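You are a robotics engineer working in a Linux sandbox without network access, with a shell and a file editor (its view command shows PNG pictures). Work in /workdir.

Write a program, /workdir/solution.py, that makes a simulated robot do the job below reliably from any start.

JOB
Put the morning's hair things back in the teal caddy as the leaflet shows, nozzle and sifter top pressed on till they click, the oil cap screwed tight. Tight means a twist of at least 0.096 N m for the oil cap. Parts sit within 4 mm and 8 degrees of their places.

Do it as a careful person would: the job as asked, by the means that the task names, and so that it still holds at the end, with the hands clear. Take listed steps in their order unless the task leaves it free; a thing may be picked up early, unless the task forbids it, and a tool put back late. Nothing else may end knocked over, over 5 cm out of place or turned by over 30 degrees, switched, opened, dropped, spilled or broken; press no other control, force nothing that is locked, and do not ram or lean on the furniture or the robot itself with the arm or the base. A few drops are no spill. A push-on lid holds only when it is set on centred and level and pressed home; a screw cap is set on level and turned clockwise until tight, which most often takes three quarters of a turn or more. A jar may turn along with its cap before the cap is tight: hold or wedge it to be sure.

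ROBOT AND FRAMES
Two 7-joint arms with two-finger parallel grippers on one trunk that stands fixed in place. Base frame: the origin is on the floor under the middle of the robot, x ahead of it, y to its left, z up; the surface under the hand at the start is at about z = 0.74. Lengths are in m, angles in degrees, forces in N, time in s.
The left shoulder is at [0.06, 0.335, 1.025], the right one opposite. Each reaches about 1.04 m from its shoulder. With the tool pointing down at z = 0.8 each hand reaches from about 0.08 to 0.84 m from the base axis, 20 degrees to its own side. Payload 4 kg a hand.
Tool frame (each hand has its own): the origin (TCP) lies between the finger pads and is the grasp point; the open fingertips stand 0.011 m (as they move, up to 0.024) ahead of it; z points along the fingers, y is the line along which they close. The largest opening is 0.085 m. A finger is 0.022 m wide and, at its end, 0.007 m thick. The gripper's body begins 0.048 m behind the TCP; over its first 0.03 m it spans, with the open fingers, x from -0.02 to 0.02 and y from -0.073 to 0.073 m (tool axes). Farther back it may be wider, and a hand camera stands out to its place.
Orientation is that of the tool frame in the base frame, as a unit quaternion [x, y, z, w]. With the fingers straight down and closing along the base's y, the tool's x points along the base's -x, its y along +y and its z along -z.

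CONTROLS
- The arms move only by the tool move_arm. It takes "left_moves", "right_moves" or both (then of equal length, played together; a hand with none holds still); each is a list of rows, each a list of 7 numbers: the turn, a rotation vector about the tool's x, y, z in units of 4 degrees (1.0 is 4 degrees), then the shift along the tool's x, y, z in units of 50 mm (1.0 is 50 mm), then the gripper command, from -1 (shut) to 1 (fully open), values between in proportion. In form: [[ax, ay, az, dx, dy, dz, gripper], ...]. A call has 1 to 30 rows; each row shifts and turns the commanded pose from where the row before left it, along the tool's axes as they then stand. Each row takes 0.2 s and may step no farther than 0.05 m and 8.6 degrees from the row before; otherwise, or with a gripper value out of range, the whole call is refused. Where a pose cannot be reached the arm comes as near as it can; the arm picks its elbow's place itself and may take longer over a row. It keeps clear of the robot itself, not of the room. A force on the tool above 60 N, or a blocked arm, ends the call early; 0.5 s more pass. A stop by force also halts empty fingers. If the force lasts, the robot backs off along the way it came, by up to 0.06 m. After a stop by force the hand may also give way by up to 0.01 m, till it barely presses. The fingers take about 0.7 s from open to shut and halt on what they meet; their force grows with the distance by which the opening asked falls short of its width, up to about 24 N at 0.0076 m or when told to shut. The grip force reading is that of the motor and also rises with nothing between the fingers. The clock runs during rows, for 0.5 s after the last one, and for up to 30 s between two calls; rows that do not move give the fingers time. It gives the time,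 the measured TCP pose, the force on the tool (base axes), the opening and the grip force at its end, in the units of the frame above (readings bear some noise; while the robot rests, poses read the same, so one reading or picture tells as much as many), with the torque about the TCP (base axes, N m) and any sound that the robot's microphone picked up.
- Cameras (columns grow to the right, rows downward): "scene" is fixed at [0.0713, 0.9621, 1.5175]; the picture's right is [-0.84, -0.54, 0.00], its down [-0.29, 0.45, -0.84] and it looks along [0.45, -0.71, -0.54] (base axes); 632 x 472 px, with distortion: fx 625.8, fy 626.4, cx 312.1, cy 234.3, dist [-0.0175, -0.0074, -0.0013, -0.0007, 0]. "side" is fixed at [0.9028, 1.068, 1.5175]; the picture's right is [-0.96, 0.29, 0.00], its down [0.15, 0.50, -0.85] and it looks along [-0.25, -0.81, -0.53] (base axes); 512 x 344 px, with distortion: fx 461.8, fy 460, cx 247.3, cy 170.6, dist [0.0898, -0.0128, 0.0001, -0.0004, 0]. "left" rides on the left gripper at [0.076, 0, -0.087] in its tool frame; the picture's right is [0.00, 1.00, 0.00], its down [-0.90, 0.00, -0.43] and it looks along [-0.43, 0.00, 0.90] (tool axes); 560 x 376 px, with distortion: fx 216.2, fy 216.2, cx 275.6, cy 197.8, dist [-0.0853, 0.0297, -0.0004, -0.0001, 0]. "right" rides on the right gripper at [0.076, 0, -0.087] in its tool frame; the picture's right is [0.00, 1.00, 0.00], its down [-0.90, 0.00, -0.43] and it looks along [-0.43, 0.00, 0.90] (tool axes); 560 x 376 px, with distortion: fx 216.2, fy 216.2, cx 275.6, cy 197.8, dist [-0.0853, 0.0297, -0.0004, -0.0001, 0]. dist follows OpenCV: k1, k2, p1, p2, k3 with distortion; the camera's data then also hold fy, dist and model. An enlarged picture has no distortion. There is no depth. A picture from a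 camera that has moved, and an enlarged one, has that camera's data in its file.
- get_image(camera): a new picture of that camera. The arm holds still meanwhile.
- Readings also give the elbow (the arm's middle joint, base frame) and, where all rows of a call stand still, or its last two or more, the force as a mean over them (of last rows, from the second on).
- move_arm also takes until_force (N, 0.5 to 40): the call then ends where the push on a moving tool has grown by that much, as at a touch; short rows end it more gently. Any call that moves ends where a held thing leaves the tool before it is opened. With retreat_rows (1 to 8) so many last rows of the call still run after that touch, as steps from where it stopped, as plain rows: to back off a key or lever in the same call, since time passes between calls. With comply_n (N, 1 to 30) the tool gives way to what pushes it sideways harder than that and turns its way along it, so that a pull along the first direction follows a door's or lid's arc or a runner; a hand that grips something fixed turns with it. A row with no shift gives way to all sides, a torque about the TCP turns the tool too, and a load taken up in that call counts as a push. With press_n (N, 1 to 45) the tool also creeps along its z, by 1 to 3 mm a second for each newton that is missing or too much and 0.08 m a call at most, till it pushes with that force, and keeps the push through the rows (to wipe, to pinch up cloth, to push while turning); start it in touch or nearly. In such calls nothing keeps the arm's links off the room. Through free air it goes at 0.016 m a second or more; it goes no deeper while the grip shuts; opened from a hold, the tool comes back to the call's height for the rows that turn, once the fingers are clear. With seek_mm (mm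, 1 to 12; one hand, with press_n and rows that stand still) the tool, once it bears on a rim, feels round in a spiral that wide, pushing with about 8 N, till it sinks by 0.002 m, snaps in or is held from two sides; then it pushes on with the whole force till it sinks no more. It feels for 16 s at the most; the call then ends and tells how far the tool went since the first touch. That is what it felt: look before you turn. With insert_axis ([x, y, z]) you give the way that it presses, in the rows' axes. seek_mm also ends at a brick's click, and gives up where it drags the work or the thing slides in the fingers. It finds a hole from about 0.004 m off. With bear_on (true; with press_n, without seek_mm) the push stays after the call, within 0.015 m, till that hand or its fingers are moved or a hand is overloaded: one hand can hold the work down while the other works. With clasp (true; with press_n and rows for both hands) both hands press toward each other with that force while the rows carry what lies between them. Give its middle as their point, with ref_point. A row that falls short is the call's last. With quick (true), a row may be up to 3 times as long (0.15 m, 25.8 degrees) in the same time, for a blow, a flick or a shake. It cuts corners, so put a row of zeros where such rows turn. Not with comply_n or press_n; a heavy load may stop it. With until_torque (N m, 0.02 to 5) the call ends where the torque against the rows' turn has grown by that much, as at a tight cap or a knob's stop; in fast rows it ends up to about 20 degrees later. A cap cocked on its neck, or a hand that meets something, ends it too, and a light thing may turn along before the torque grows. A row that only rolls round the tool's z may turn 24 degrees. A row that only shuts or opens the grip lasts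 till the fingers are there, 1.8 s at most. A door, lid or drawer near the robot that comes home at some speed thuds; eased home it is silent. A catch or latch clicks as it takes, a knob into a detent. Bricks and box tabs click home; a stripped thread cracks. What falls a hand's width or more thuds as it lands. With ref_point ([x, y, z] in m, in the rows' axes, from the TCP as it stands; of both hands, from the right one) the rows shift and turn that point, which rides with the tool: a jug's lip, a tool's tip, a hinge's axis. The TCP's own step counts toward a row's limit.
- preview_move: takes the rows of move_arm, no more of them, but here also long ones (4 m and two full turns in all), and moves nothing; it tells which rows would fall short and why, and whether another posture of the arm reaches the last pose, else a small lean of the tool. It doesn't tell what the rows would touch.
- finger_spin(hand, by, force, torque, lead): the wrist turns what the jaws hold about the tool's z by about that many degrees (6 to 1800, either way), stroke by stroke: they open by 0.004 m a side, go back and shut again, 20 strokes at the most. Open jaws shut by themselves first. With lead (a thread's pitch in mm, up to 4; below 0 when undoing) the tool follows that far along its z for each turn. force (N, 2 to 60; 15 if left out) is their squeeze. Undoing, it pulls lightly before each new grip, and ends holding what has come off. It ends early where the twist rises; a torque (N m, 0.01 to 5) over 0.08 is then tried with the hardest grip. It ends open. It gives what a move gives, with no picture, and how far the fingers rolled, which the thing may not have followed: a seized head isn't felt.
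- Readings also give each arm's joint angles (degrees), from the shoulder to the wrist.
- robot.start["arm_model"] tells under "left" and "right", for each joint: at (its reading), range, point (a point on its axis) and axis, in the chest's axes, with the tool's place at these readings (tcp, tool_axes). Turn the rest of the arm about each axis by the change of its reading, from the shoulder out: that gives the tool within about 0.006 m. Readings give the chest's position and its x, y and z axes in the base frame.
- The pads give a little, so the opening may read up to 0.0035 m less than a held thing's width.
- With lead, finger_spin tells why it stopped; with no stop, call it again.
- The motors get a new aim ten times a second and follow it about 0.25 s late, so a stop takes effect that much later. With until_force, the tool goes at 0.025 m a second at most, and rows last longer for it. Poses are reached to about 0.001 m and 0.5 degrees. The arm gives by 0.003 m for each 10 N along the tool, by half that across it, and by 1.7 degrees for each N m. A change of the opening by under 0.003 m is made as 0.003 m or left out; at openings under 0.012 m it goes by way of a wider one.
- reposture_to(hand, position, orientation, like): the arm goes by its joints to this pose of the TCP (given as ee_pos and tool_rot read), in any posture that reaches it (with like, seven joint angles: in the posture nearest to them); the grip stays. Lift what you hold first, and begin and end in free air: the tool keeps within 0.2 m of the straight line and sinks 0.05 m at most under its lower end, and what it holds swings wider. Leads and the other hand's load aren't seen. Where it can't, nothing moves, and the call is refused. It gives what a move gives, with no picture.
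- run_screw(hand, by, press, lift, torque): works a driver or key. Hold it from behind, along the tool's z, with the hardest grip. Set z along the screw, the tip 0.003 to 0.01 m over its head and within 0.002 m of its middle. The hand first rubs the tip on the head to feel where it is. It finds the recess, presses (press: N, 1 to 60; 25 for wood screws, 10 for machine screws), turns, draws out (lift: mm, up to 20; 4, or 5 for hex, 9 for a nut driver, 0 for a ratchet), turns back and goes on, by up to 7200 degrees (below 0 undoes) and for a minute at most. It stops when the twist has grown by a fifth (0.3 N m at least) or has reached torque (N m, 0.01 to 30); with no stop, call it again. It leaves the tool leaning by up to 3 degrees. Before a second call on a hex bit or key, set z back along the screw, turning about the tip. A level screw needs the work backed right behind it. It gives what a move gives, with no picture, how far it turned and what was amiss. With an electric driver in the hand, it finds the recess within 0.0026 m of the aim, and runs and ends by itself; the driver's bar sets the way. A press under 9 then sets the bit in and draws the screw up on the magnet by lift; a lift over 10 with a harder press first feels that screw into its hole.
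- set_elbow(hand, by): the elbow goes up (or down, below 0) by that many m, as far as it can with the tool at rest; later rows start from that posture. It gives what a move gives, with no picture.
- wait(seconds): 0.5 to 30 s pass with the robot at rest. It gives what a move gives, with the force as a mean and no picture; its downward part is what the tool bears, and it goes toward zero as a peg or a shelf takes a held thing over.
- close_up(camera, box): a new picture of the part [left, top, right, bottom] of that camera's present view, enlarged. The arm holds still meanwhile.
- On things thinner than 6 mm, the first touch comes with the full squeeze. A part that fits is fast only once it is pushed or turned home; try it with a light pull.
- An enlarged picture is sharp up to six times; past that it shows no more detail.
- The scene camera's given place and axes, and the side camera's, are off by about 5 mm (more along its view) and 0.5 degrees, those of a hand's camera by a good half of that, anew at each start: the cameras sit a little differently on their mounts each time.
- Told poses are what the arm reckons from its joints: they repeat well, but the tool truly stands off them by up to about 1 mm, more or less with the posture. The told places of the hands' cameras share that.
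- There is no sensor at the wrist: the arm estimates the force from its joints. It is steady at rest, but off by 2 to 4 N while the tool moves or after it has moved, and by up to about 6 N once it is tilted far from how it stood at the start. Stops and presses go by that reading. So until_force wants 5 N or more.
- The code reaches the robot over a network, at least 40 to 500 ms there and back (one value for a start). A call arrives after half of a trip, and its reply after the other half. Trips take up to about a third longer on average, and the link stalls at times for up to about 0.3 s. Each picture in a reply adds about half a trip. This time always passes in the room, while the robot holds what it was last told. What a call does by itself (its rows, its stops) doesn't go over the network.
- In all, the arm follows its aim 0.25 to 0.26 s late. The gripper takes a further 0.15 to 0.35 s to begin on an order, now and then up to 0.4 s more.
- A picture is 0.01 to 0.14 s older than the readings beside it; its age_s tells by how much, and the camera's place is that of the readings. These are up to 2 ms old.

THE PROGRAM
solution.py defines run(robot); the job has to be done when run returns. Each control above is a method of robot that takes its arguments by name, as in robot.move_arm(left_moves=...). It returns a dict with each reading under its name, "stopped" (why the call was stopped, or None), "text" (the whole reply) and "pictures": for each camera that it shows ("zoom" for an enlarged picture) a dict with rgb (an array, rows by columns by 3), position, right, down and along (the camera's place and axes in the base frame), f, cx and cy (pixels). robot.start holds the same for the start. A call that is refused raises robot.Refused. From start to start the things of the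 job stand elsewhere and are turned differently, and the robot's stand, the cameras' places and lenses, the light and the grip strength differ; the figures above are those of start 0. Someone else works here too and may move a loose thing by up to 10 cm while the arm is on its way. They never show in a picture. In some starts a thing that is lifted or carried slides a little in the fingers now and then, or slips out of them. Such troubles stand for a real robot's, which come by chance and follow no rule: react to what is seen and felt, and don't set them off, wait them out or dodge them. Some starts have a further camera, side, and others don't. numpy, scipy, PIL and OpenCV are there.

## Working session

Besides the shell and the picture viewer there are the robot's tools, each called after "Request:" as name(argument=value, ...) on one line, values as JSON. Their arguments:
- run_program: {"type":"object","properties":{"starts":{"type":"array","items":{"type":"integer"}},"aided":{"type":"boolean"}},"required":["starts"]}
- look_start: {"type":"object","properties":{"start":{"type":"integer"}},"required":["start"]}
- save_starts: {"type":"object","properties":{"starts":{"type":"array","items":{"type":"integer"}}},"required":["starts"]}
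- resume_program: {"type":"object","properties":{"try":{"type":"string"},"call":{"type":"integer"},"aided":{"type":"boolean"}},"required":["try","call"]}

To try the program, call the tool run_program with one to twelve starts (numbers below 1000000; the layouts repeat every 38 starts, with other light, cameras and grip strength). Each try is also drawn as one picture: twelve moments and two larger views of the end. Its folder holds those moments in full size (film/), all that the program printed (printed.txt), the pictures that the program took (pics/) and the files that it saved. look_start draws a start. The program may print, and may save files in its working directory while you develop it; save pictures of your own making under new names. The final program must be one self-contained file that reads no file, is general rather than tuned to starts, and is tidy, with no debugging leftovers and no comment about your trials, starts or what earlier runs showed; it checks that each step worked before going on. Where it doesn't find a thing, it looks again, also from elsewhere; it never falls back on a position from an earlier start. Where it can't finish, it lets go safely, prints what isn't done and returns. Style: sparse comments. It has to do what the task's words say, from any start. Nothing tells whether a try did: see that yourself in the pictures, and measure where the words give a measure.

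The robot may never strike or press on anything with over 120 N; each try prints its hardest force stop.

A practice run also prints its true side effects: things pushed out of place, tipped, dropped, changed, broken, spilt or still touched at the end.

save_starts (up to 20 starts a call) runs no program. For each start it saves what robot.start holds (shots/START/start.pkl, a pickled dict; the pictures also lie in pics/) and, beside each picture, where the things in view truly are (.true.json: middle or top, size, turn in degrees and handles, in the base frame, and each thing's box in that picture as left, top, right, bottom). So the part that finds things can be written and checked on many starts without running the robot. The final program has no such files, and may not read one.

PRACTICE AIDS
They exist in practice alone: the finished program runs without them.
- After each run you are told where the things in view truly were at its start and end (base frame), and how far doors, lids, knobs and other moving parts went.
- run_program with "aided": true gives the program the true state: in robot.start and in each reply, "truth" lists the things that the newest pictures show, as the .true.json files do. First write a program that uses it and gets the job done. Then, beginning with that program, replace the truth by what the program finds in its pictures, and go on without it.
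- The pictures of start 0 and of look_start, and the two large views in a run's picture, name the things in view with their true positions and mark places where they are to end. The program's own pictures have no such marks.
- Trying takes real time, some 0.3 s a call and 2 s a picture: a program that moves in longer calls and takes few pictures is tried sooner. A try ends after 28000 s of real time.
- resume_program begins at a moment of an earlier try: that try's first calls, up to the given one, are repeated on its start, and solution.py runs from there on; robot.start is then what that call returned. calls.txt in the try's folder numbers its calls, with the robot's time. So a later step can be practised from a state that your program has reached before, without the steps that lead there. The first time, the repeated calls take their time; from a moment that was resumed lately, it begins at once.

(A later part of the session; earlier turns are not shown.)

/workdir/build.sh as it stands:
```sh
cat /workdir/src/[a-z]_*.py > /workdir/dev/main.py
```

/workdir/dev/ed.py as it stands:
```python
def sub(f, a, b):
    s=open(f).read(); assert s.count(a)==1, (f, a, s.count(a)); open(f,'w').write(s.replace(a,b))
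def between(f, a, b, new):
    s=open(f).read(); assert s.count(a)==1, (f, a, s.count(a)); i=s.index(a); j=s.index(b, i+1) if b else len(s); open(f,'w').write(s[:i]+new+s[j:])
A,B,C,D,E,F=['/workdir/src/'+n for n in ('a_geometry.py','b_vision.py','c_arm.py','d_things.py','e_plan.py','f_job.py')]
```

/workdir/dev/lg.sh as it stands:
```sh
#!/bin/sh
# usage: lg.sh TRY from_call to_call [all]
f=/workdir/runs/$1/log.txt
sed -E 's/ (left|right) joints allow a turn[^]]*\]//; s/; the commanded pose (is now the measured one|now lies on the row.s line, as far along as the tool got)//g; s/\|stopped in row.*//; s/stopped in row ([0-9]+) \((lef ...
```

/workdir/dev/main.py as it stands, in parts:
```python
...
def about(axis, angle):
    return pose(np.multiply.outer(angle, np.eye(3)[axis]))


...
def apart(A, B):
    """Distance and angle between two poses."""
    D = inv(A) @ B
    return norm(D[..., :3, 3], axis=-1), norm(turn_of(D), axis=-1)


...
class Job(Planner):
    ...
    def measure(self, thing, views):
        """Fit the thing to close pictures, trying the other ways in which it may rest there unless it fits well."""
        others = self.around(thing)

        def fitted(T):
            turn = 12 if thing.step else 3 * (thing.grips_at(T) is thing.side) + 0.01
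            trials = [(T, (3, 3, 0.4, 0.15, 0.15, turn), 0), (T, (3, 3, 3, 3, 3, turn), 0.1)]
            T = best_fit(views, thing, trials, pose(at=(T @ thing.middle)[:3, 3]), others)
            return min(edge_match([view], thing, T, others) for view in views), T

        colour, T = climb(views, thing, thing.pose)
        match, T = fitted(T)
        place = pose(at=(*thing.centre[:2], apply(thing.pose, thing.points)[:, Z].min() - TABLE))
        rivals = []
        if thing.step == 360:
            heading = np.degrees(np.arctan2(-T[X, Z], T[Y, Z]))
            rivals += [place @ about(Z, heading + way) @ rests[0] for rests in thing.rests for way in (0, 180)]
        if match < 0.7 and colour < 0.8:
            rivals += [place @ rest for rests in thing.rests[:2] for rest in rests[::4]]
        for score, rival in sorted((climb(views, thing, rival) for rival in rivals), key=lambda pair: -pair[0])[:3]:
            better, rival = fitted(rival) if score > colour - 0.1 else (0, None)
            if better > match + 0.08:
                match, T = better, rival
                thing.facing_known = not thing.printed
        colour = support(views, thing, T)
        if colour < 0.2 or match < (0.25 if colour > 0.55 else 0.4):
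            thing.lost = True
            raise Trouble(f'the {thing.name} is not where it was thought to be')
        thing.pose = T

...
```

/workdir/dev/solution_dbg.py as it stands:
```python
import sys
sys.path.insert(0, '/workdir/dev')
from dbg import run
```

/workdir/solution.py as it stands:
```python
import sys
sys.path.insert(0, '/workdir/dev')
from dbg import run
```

```bash
cd /workdir && sh dev/lg.sh 020_start30 40 125 all | grep -v "close_up\|get_image" | cut -c1-190 | grep -E "= |fit|raised|^c[0-9]+ > .*(until|press)|insert|set_down|hand_over" | head -120
```

```text
c42 fit oil bottle moved [-0.6 -0.5 -0.2] [0. -0.1 -1.9] match [0.65] 025_oil_bottle
c42 fit oil bottle moved [-1.9 -0.7 1.8] [0.2 -1.9 -1.6] match [0.79] 026_oil_bottle
c42 = measure None [oil bottle at [405.2 304.4 795.8] err [1.2 -1.6 1.8] yaw_err 0.9 tilt 1.9/0]
c42 = read_label None [oil bottle at [405.2 304.4 795.8] err [1.2 -1.6 1.8] yaw_err 0.9 tilt 1.9/0]
c42 = find_front None [oil bottle at [405.2 304.4 795.8] err [1.2 -1.6 1.8] yaw_err 0.9 tilt 1.9/0]
c42 = choose_pick (-1.32,left,Grips,[-0. -0. 78.3])
c46 fit oil bottle moved [0.6 0.5 -0.9] [0.1 0.1 0.7] match [0.79] 027_oil_bottle
c46 fit oil bottle moved [0.4 1.2 -1.5] [1.5 0.5 0.7] match [0.81] 028_oil_bottle
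c46 = measure None [oil bottle at [404.7 306.4 794.9] err [0.7 0.4 0.9] yaw_err 0.0 tilt 1.8/0]
c46 = choose_pick (-1.39,left,Grips,[-0. -0. 78.3])
c48 fit oil bottle moved [-0.1 -0. -0.8] [-0.1 0. -0.1] match [0.8, 0.4] 029_oil_bottle
c48 fit oil bottle moved [-1.4 0.6 -0.1] [1.3 1.7 -0.3] match [0.69, 0.55] 030_oil_bottle
c48 fit oil bottle moved [0.1 -0. -0.4] [0. 0.1 -0.6] match [0.74, 0.48] 031_oil_bottle
c48 fit oil bottle moved [-0.7 -0.1 0.6] [-0.3 1.9 -1. ] match [0.67, 0.63] 032_oil_bottle
c48 fit oil bottle moved [0.1 -0. -0.4] [0. 0.1 0.1] match [0.74, 0.48] 033_oil_bottle
c48 fit oil bottle moved [-0.7 -0.1 0.6] [-0.3 1.9 -0.3] match [0.69, 0.63] 034_oil_bottle
c48 = measure None [oil bottle at [404.8 304.9 794. ] err [0.8 -1.1 -0. ] yaw_err -89.9 tilt 0.1/0]
c48 = inspect (left,Grips,[0. -0. 78.3]) [oil bottle at [404.8 304.9 794. ] err [0.8 -1.1 -0. ] yaw_err -89.9 tilt 0.1/0]
c51 > left=7 until_force=8 -> [405.4 304.6 818.3] o=56.2 F=[0.7 -0.2 -0.5] Tz=0.08 q=[19 28 20 124 -18 32 11] 
c52 = close_on None [oil bottle at [404.8 304.9 794. ] err [0.8 -0.1 -0. ] yaw_err -89.9 tilt 0.1/0]
c52 = take None [oil bottle at [404.9 304.6 794. ] err [0.9 -0.4 -0. ] yaw_err -89.9 tilt 0.1/0] [oil bottle at [404.9 304.6 794. ] err [0.9 -0.4 -0. ] yaw_err -89.9 tilt 0.1/0 age 0]
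c56 fit oil bottle moved [-0.5 -0.5 0.6] [-0.2 0.7 0.1] match [0.76, 0.65, 0.98] 035_oil_bottle
c56 fit oil bottle moved [-0.5 -0.5 0.6] [-0.2 0.8 0.1] match [0.76, 0.63, 0.96] 036_oil_bottle
c56 fit oil bottle moved [-0.2 -0.2 0.2] [-0. 0.7 -0.4] match [0.42, 0.48, 0.9] 037_oil_bottle
c56 = measure_held 0.75 [oil bottle at [405.6 304.2 818.7] err [1.6 -0.8 0.7] yaw_err -89.8 tilt 0.7/0]
c56 = pick None [oil bottle at [405.6 304.2 818.7] err [1.6 -0.8 0.7] yaw_err -89.8 tilt 0.7/0]
c56 = advance False [oil bottle at [405.6 304.2 818.7] err [1.6 -0.8 0.7] yaw_err -89.8 tilt 0.7/0]
c56 set_down left 
c59 fit oil bottle moved [0.1 -0. 0.2] [-0. 0.2 -0. ] match [0.78, 0.61, 0.96] 038_oil_bottle
c59 fit oil bottle moved [0.1 -0. 0.3] [-0. 0.2 -0. ] match [0.78, 0.6, 0.96] 039_oil_bottle
c59 fit oil bottle moved [0.1 -0. 0.2] [-0. 0.2 -0. ] match [0.78, 0.61, 0.96] 040_oil_bottle
c59 = measure_held 0.28 [oil bottle at [405.7 304.3 819.3] err [1.7 -0.7 0.3] yaw_err -89.8 tilt 0.9/0]
c59 = choose_stand [490. 0. 740.]
c60 = drive None [oil bottle at [490.9 -0.6 818.9] err [0.9 -0.6 0.9] yaw_err -89.9 tilt 0.4/1]
c63 fit oil bottle moved [-0.3 0.1 -0.1] [0. 0.1 -0.4] match [0.79, 0.84, 0.0] 041_oil_bottle
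c63 fit oil bottle moved [-0.3 0.1 -0.1] [0. 0.1 -0.4] match [0.8, 0.85, 0.0] 042_oil_bottle
c63 fit oil bottle moved [-0.3 0.1 -0.1] [0. 0.1 -0.4] match [0.79, 0.85, 0.0] 043_oil_bottle
c63 = measure_held 0.24 [oil bottle at [491.4 -0.2 818.3] err [0.4 -0.2 0.3] yaw_err 89.6 tilt 0.4/1]
c64 > left=3 until_force=6 -> [491.7 0.1 818.8] o=40.0 F=[0.7 0.4 -0.5] Tz=0.16 q=[53 46 26 84 -22 54 -51] STOP r3 touch
c66 = advance False [oil bottle at [490. 0. 794.] err [-1. 0. 0.] yaw_err -90.0 tilt 0.0/0]
c68 = read_label None [oil bottle at [490. 0. 794.] err [-1. 0. 0.] yaw_err 0.0 tilt 0.0/0]
c69 = look_from left
c72 fit oil bottle moved [-2.6 -0.3 -0.5] [0. 0.2 -0.9] match [0.65] 044_oil_bottle
c72 fit oil bottle moved [-1.1 -0.3 1.1] [0.1 1.4 -1.1] match [0.75] 045_oil_bottle
c72 = measure None [oil bottle at [492.3 0.7 795.1] err [1.3 0.7 1.1] yaw_err 0.5 tilt 1.4/0]
c72 = read_label None [oil bottle at [492.3 0.7 795.1] err [1.3 0.7 1.1] yaw_err 0.5 tilt 1.4/0]
c72 = find_front None [oil bottle at [492.3 0.7 795.1] err [1.3 0.7 1.1] yaw_err 0.5 tilt 1.4/0]
c72 = choose_pick (0.14,left,Grips,[-0. -0. 78.3])
c76 fit oil bottle moved [0.1 -0.3 -0.6] [0. -0.1 -0.4] match [0.83] 046_oil_bottle
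c76 fit oil bottle moved [0.2 -0.2 -1.1] [0. -0.3 -0.4] match [0.84] 047_oil_bottle
c76 = measure None [oil bottle at [492.5 -0.6 794.4] err [1.5 -0.6 0.4] yaw_err 0.1 tilt 1.3/0]
c76 = choose_pick (0.11,left,Grips,[-0. -0. 78.3])
c78 fit oil bottle moved [0.1 0.1 -0.4] [0.1 -0.1 0. ] match [0.82, 0.54] 048_oil_bottle
c78 fit oil bottle moved [0.4 0.7 0.2] [1.6 -0.7 -0.2] match [0.75, 0.63] 049_oil_bottle
c78 = measure None [oil bottle at [492.4 -0.6 794.1] err [1.4 -0.6 0.1] yaw_err 0.1 tilt 1.3/0]
c78 = inspect (left,Grips,[-0. -0. 78.3]) [oil bottle at [492.4 -0.6 794.1] err [1.4 -0.6 0.1] yaw_err 0.1 tilt 1.3/0]
c81 > left=7 until_force=8 -> [491.8 0.5 818. ] o=56.2 F=[2.2 -1.1 -0.9] Tz=0.10 q=[50 46 23 85 -22 53 -50] 
c82 = close_on None [oil bottle at [492.4 -0.6 794.1] err [1.4 -0.6 0.1] yaw_err 0.1 tilt 1.3/0]
c82 = take None [oil bottle at [492.1 -0. 794.1] err [1.1 -0. 0.1] yaw_err 0.1 tilt 1.3/0] [oil bottle at [492.1 -0. 794.1] err [1.1 -0. 0.1] yaw_err 0.1 tilt 1.3/0 age 0]
c86 fit oil bottle moved [-0.2 0.7 0.9] [1. -0.8 -0.2] match [0.79, 0.79, 0.0] 050_oil_bottle
c86 fit oil bottle moved [-0.2 0.6 1. ] [1.1 -0.8 -0.2] match [0.79, 0.77, 0.0] 051_oil_bottle
c86 fit oil bottle moved [-0.2 0.6 1. ] [1.1 -0.8 -0.2] match [0.8, 0.78, 0.0] 052_oil_bottle
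c86 = measure_held 1.11 [oil bottle at [492.5 -0.4 819. ] err [1.5 -0.4 1. ] yaw_err -0.2 tilt 1.1/0]
c86 = pick None [oil bottle at [492.5 -0.4 819. ] err [1.5 -0.4 1. ] yaw_err -0.2 tilt 1.1/0]
c86 = advance False [oil bottle at [492.5 -0.4 819. ] err [1.5 -0.4 1. ] yaw_err -0.2 tilt 1.1/0]
c86 = choose_seat 0
c86 insert left 0 
c87 = drive None [oil bottle at [570.7 184.7 856.1] err [0.7 -0.3 4.1] yaw_err -0.1 tilt 0.1/2]
c90 fit caddy moved [0.2 -0.2 0.3] [0. -0. -0.1] match [0.82] 053_caddy
c90 = measure_seat None [caddy at [498. 135.2 775.8] err [0. 0.2 1.8] yaw_err -0.0 tilt 0.0/0]
c90 fit oil bottle moved [0.1 -1.1 -1.4] [-1.3 0.5 -0.3] match [0.55, 0.82, 0.0] 054_oil_bottle
c90 fit oil bottle moved [0.2 -1. -2.8] [-0.7 0.4 -0.1] match [0.61, 0.93, 0.0] 055_oil_bottle
c90 fit oil bottle moved [0.3 -0.8 2.9] [-0.7 0.4 -0.1] match [0.59, 0.95, 0.0] 056_oil_bottle
c90 = measure_held 2.95 [oil bottle at [570.6 185.7 852.7] err [0.6 0.7 1.7] yaw_err -1.3 tilt 0.9/2]
c94 fit caddy moved [-0.3 -0.1 0.3] [0. -0. 0.] match [0.83] 057_caddy
c94 = measure_seat None [caddy at [498.2 135.3 776.1] err [0.2 0.3 2.1] yaw_err 0.0 tilt 0.0/0]
c94 fit oil bottle moved [0.1 -0.3 0.6] [0.4 -0.1 -0.4] match [0.61, 0.93, 0.0] 058_oil_bottle
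c94 fit oil bottle moved [0.1 -0.4 0.8] [0.4 -0.1 -0.4] match [0.62, 0.94, 0.0] 059_oil_bottle
c94 fit oil bottle moved [0.1 -0.4 0.8] [0.4 -0.1 -0.4] match [0.62, 0.94, 0.0] 060_oil_bottle
c94 = measure_held 0.80 [oil bottle at [571.2 184.9 843.9] err [0.2 1.9 0.9] yaw_err -1.3 tilt 0.5/1]
c98 > left=6 until_force=7 -> [570.4 183.3 841.3] o=40.0 F=[-1.2 -1.3 0.8] Tz=0.02 q=[40 47 43 86 -34 60 -95] STOP r6 touch
c99 > left=10 press_n=10 insert_axis=[-0.01, -0.0, 1.0] seek_mm=3 -> [568. 184.6 841.1] o=40.0 F=[-4.1 -7.1 5.4] Tz=0.54 q=[40 45 41 89 -33 56 -91] |the left tool went since the first touch:
c100 > left=2 until_force=10 -> [568.4 184.6 840.9] o=40.3 F=[0.8 -0.9 -0.6] Tz=0.09 q=[40 45 41 89 -33 56 -92] STOP r2 touch
c101 > left=2 until_force=10 -> [568.5 184.6 840.9] o=40.3 F=[0. -0.5 0.1] Tz=0.10 q=[40 45 41 89 -33 56 -92] STOP r2 touch
c102 > left=2 until_force=10 -> [568.6 184.5 840.7] o=40.3 F=[0.5 -1.3 -0.2] Tz=0.01 q=[40 45 41 89 -33 57 -92] STOP r2 touch
c103 raised Trouble the oil bottle did not go in
c106 fit oil bottle moved [-0.2 -1.2 -2.2] [-1.1 -0.6 -0.4] match [0.46, 0.73, 0.0] 061_oil_bottle
c106 fit oil bottle moved [0.1 -0.4 -5.3] [0.4 -0.9 0. ] match [0.76, 0.86, 0.0] 062_oil_bottle
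c106 fit oil bottle moved [0.1 -0.3 0.7] [0.4 -0.9 -0. ] match [0.77, 0.87, 0.0] 063_oil_bottle
c106 = measure_held 5.31 [oil bottle at [570.7 185.2 851.2] err [0.7 1.2 2.2] yaw_err -1.1 tilt 0.7/1]
c106 = choose_seat 0
c106 insert left 0 
c107 = drive None [oil bottle at [570.5 184.3 856.2] err [-0.5 1.3 1.2] yaw_err -1.0 tilt 0.4/1]
c110 fit caddy moved [0.1 0. -0. ] [0. -0. 0.1] match [0.83] 064_caddy
c110 = measure_seat None [caddy at [498.2 135.3 776.1] err [0.2 0.3 2.1] yaw_err 0.1 tilt 0.0/0]
c110 fit oil bottle moved [0.2 0. -0.3] [-0.1 -0.3 0.2] match [0.59, 0.9, 0.0] 065_oil_bottle
c110 fit oil bottle moved [0.2 0.2 -0.4] [-0.2 -0.3 0.2] match [0.58, 0.89, 0.0] 066_oil_bottle
c110 fit oil bottle moved [0.2 0.1 -0.4] [-0.2 -0.3 0.2] match [0.59, 0.89, 0.0] 067_oil_bottle
c110 = measure_held 0.31 [oil bottle at [570.9 184.4 855.4] err [-0.1 1.4 0.4] yaw_err -0.8 tilt 0.3/1]
c114 fit caddy moved [0.2 -0. -0. ] [0. -0. 0.] match [0.89] 068_caddy
c114 = measure_seat None [caddy at [498. 135.3 776. ] err [-0. 0.3 2. ] yaw_err 0.1 tilt 0.1/0]
c114 fit oil bottle moved [-0.1 0. 0.1] [0.1 0.1 0.1] match [0.62, 0.89, 0.0] 069_oil_bottle
c114 fit oil bottle moved [-0.1 -0.1 0.2] [0.1 0.1 0.2] match [0.6, 0.88, 0.0] 070_oil_bottle
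c114 fit oil bottle moved [-0.1 -0. 0.2] [0.1 0.1 0.1] match [0.62, 0.89, 0.0] 071_oil_bottle
c114 = measure_held 0.14 [oil bottle at [570.6 185.1 843.7] err [0.6 1.1 0.7] yaw_err -0.7 tilt 0.3/1]
c118 > left=6 until_force=7 -> [569.8 183.1 840.9] o=40.3 F=[-0.5 0.9 5.1] Tz=0.15 q=[40 46 41 87 -33 58 -96] 
c121 fit oil bottle moved [-0.6 -0.4 0.7] [0.8 -0.3 0.8] match [0.67] 072_oil_bottle
c121 = check_seated 0.68 [oil bottle at [570.2 184.3 808.5] err [0.2 -0.7 0.5] yaw_err -0.9 tilt 0.0/0]
c121 = advance False [oil bottle at [570.2 184.3 808.5] err [0.2 -0.7 0.5] yaw_err -0.9 tilt 0.0/0]
c122 = look_from left
c123 fit oil bottle moved [-1.8 -0.8 -0.1] [0.2 -0.1 -0. ] match [0.53] 073_oil_bottle
c123 = read_label None [oil bottle at [571.8 185.5 808.4] err [1.8 0.5 0.4] yaw_err -1.0 tilt 0.2/0]
c123 = find_front None [oil bottle at [571.8 185.5 808.4] err [1.8 0.5 0.4] yaw_err -1.0 tilt 0.2/0]
c123 = true_up None [oil bottle at [570.2 184.4 808.5] err [0.2 -0.6 0.5] yaw_err -0.9 tilt 0.1/0]
c123 = advance True [oil bottle at [570.2 184.4 808.5] err [0.2 -0.6 0.5] yaw_err -0.9 tilt 0.1/0]
c123 = put None [oil bottle at [570.2 184.4 808.5] err [0.2 -0.6 0.5] yaw_err -0.9 tilt 0.1/0]
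c123 = choose_pick (0.87,left,Grips,[-0. 0. 36.])
```

```bash
cd /workdir && cp dev/main.py solution.py && cp dev/main.py dev/v1_selfcontained.py; cat runs/020_start0/calls.txt | head -5
```

```text
1 3.6 s move_arm
2 6.3 s set_elbow
3 8.7 s move_arm
4 8.8 s get_image
5 9.1 s close_up
```

Request:
run_program(starts=[1001,1002,1003,1004])

```text
start 1001: the program ran to its end; ended at 725 s after 391 calls; force stops 0; side effects: none; picture: runs/021_start1001/film.png
truly, at the start (base frame, m): hair care caddy middle [0.485, -0.092, 0.774], turned 42.0 degrees; coconut oil bottle middle [0.515, 0.119, 0.794], turned 104.0 degrees; powder shaker middle [0.714, -0.042, 0.798], turned -162.0 degrees; hair band jar middle [0.52, -0.295, 0.769], turned 94.0 degrees; small hairbrush middle [0.672, -0.362, 0.752], turned -81.0 degrees; wide-tooth comb middle [0.657, 0.231, 0.759], turned -86.0 degrees; dripper nozzle middle [0.731, 0.189, 0.76], turned 161.0 degrees; oil cap middle [0.429, 0.095, 0.762], turned -91.0 degrees; sifter top middle [0.619, -0.452, 0.75], turned 150.0 degrees
truly, at the end (base frame, m): hair care caddy middle [0.485, -0.092, 0.774], turned 42.0 degrees; coconut oil bottle middle [0.445, -0.17, 0.808], turned 41.0 degrees; powder shaker middle [0.567, -0.059, 0.812], turned 41.0 degrees; hair band jar middle [0.509, -0.117, 0.783], turned 171.0 degrees; small hairbrush middle [0.426, -0.095, 0.839], turned 42.0 degrees; wide-tooth comb middle [0.498, -0.023, 0.841], turned 43.0 degrees; dripper nozzle middle [0.445, -0.17, 0.869], turned 114.0 degrees; oil cap middle [0.445, -0.17, 0.867], turned -110.0 degrees; sifter top middle [0.567, -0.059, 0.869], turned -153.0 degrees; medium heated roller middle [0.538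, 0.41, 0.771], turned 90.0 degrees
Trouble: the fingers met something on their way to the hair band jar.
Everything is back in the caddy.

start 1002: the program ran to its end; ended at 626 s after 385 calls; force stops 0; side effects: none; picture: runs/021_start1002/film.png
truly, at the start (base frame, m): hair care caddy middle [0.583, 0.029, 0.774], turned -92.0 degrees; coconut oil bottle middle [0.702, -0.004, 0.794], turned 134.0 degrees; powder shaker middle [0.565, -0.338, 0.798], turned -93.0 degrees; hair band jar middle [0.435, -0.129, 0.769], turned -7.0 degrees; small hairbrush middle [0.552, -0.252, 0.752], turned -91.0 degrees; wide-tooth comb middle [0.566, 0.266, 0.759], turned -81.0 degrees; dripper nozzle middle [0.69, 0.082, 0.754], turned -3.0 degrees; oil cap middle [0.359, 0.157, 0.762], turned -30.0 degrees; sifter top middle [0.439, 0.03, 0.75], turned 17.0 degrees; wooden rest middle [0.569, 0.243, 0.748], turned -81.0 degrees; caddy leaflet middle [0.859, 0.011, 0.873], turned -89.0 degrees
truly, at the end (base frame, m): hair care caddy middle [0.583, 0.029, 0.774], turned -92.0 degrees; coconut oil bottle middle [0.556, 0.113, 0.808], turned 86.0 degrees; powder shaker middle [0.55, -0.051, 0.812], turned -92.0 degrees; hair band jar middle [0.549, 0.03, 0.783], turned 20.0 degrees; small hairbrush middle [0.623, 0.074, 0.839], turned -94.0 degrees; wide-tooth comb middle [0.624, -0.026, 0.841], turned -90.0 degrees; dripper nozzle middle [0.556, 0.113, 0.869], turned 7.0 degrees; oil cap middle [0.556, 0.113, 0.867], turned -4.0 degrees; sifter top middle [0.55, -0.051, 0.869], turned 16.0 degrees
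Everything is back in the caddy.

start 1003: the program ran to its end; ended at 664 s after 415 calls; force stops 0; side effects: none; picture: runs/021_start1003/film.png
truly, at the start (base frame, m): hair care caddy middle [0.559, 0.013, 0.774], turned 6.0 degrees; coconut oil bottle middle [0.778, 0.153, 0.794], turned 88.0 degrees; powder shaker middle [0.763, -0.351, 0.798], turned 125.0 degrees; hair band jar middle [0.807, -0.146, 0.769], turned -5.0 degrees; small hairbrush middle [0.673, -0.163, 0.752], turned -60.0 degrees; wide-tooth comb middle [0.615, 0.376, 0.759], turned -95.0 degrees; dripper nozzle middle [0.728, 0.174, 0.754], turned -85.0 degrees; oil cap middle [0.676, 0.137, 0.762], turned 15.0 degrees; sifter top middle [0.515, -0.136, 0.75], turned -93.0 degrees; wooden rest middle [0.612, 0.353, 0.748], turned -95.0 degrees; medium heated roller middle [0.638, 0.51, 0.771], turned 90.0 degrees
truly, at the end (base frame, m): hair care caddy middle [0.559, 0.013, 0.774], turned 6.0 degrees; coconut oil bottle middle [0.481, -0.026, 0.808], turned 4.0 degrees; powder shaker middle [0.644, -0.009, 0.812], turned 6.0 degrees; hair band jar middle [0.563, -0.02, 0.783], turned 16.0 degrees; small hairbrush middle [0.51, 0.045, 0.839], turned 6.0 degrees; wide-tooth comb middle [0.609, 0.06, 0.842], turned 3.0 degrees; dripper nozzle middle [0.481, -0.026, 0.869], turned -111.0 degrees; oil cap middle [0.481, -0.026, 0.867], turned -11.0 degrees; sifter top middle [0.644, -0.009, 0.869], turned -73.0 degrees
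Everything is back in the caddy.

start 1004: the program ran to its end; ended at 704 s after 438 calls; force stops 0; side effects: none; picture: runs/021_start1004/film.png
truly, at the start (base frame, m): hair care caddy middle [0.629, 0.111, 0.774], turned -94.0 degrees; coconut oil bottle middle [0.631, 0.292, 0.794], turned 29.0 degrees; powder shaker middle [0.758, 0.068, 0.798], turned -63.0 degrees; hair band jar middle [0.745, -0.143, 0.769], turned -176.0 degrees; small hairbrush middle [0.601, -0.167, 0.752], turned -71.0 degrees; wide-tooth comb middle [0.649, 0.429, 0.759], turned -88.0 degrees; dripper nozzle middle [0.395, 0.251, 0.754], turned 119.0 degrees; oil cap middle [0.494, 0.042, 0.762], turned 161.0 degrees; sifter top middle [0.496, 0.205, 0.75], turned -67.0 degrees; wooden rest middle [0.649, 0.406, 0.748], turned -88.0 degrees; medium heated roller middle [0.588, 0.56, 0.771], turned 90.0 degrees; large heated roller middle [0.658, 0.56, 0.771], turned 90.0 degrees; heater lead middle [0.681, 0.525, 0.743]; small heated roller middle [0.728, 0.56, 0.771], turned 90.0 degrees; large heated roller middle [0.588, 0.63, 0.771], turned 90.0 degrees; small heated roller middle [0.658, 0.63, 0.771], turned 90.0 degrees
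truly, at the end (base frame, m): hair care caddy middle [0.629, 0.111, 0.774], turned -94.0 degrees; coconut oil bottle middle [0.605, 0.195, 0.808], turned -97.0 degrees; powder shaker middle [0.593, 0.032, 0.812], turned -94.0 degrees; hair band jar middle [0.596, 0.114, 0.783], turned 149.0 degrees; small hairbrush middle [0.669, 0.154, 0.839], turned -95.0 degrees; wide-tooth comb middle [0.667, 0.052, 0.841], turned -93.0 degrees; oil cap middle [0.605, 0.195, 0.867], turned -175.0 degrees; sifter top middle [0.593, 0.032, 0.869], turned -57.0 degrees
Trouble: the sifter top is not where it was thought to be.
Trouble: the hair band jar slipped out of the fingers.
Trouble: neither hand can get at the comb.
Trouble: the comb did not go in.
Everything is back in the caddy.
```

View /workdir/runs/021_start1004/film.png

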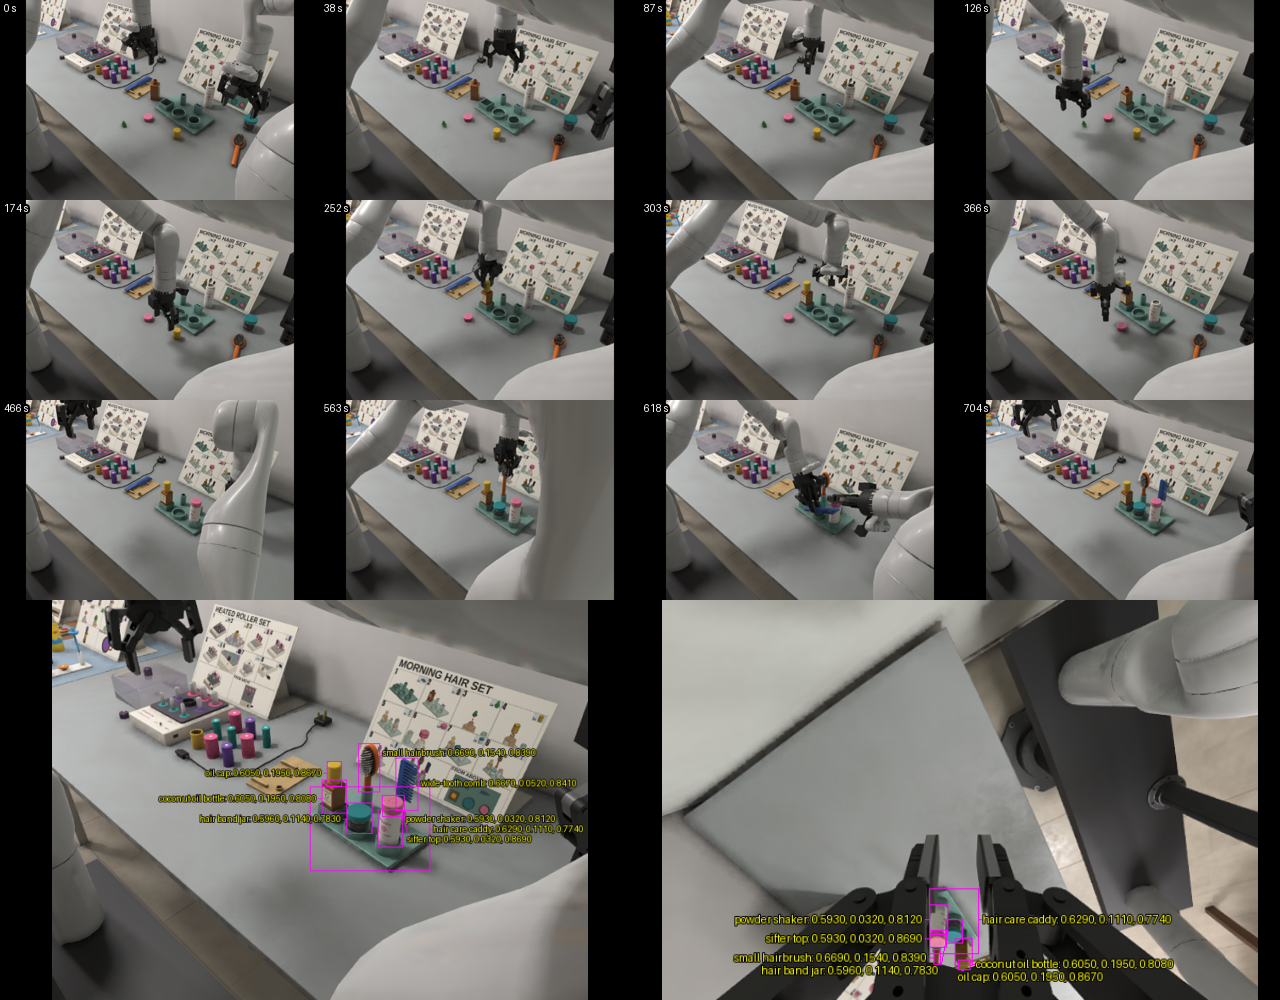

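```bash
cd /workdir && PYTHONPATH=dev:$PYTHONPATH python - <<'E'
from ed import *
sub(F,"""                match, T = better, rival
                thing.facing_known = not thing.printed
""","""                alike = rival @ about(Z, np.arange(0, 360, thing.step or 5))
                angles = apart(T, alike)[1]
                match, T = better, alike[angles.argmin()]
                thing.facing_known &= angles.min() < 15 or not thing.printed
""")
E
sh build.sh; cp dev/solution_dbg.py solution.py; rm -rf runs/00* runs/01[0-7]*/pics; du -sh runs; ls runs | head -50
```

```text
12G	runs
010_start31
011_start31
012_start31
013_start31
014_start31
015_start31
016_start0
016_start1
016_start2
016_start4
017_start11
017_start19
017_start2
017_start5
018_start0
019_start11
019_start13
019_start2
019_start20
019_start24
019_start25
019_start4
019_start5
020_start0
020_start11
020_start19
020_start20
020_start28
020_start3
020_start30
020_start5
021_start1001
021_start1002
021_start1003
021_start1004
```

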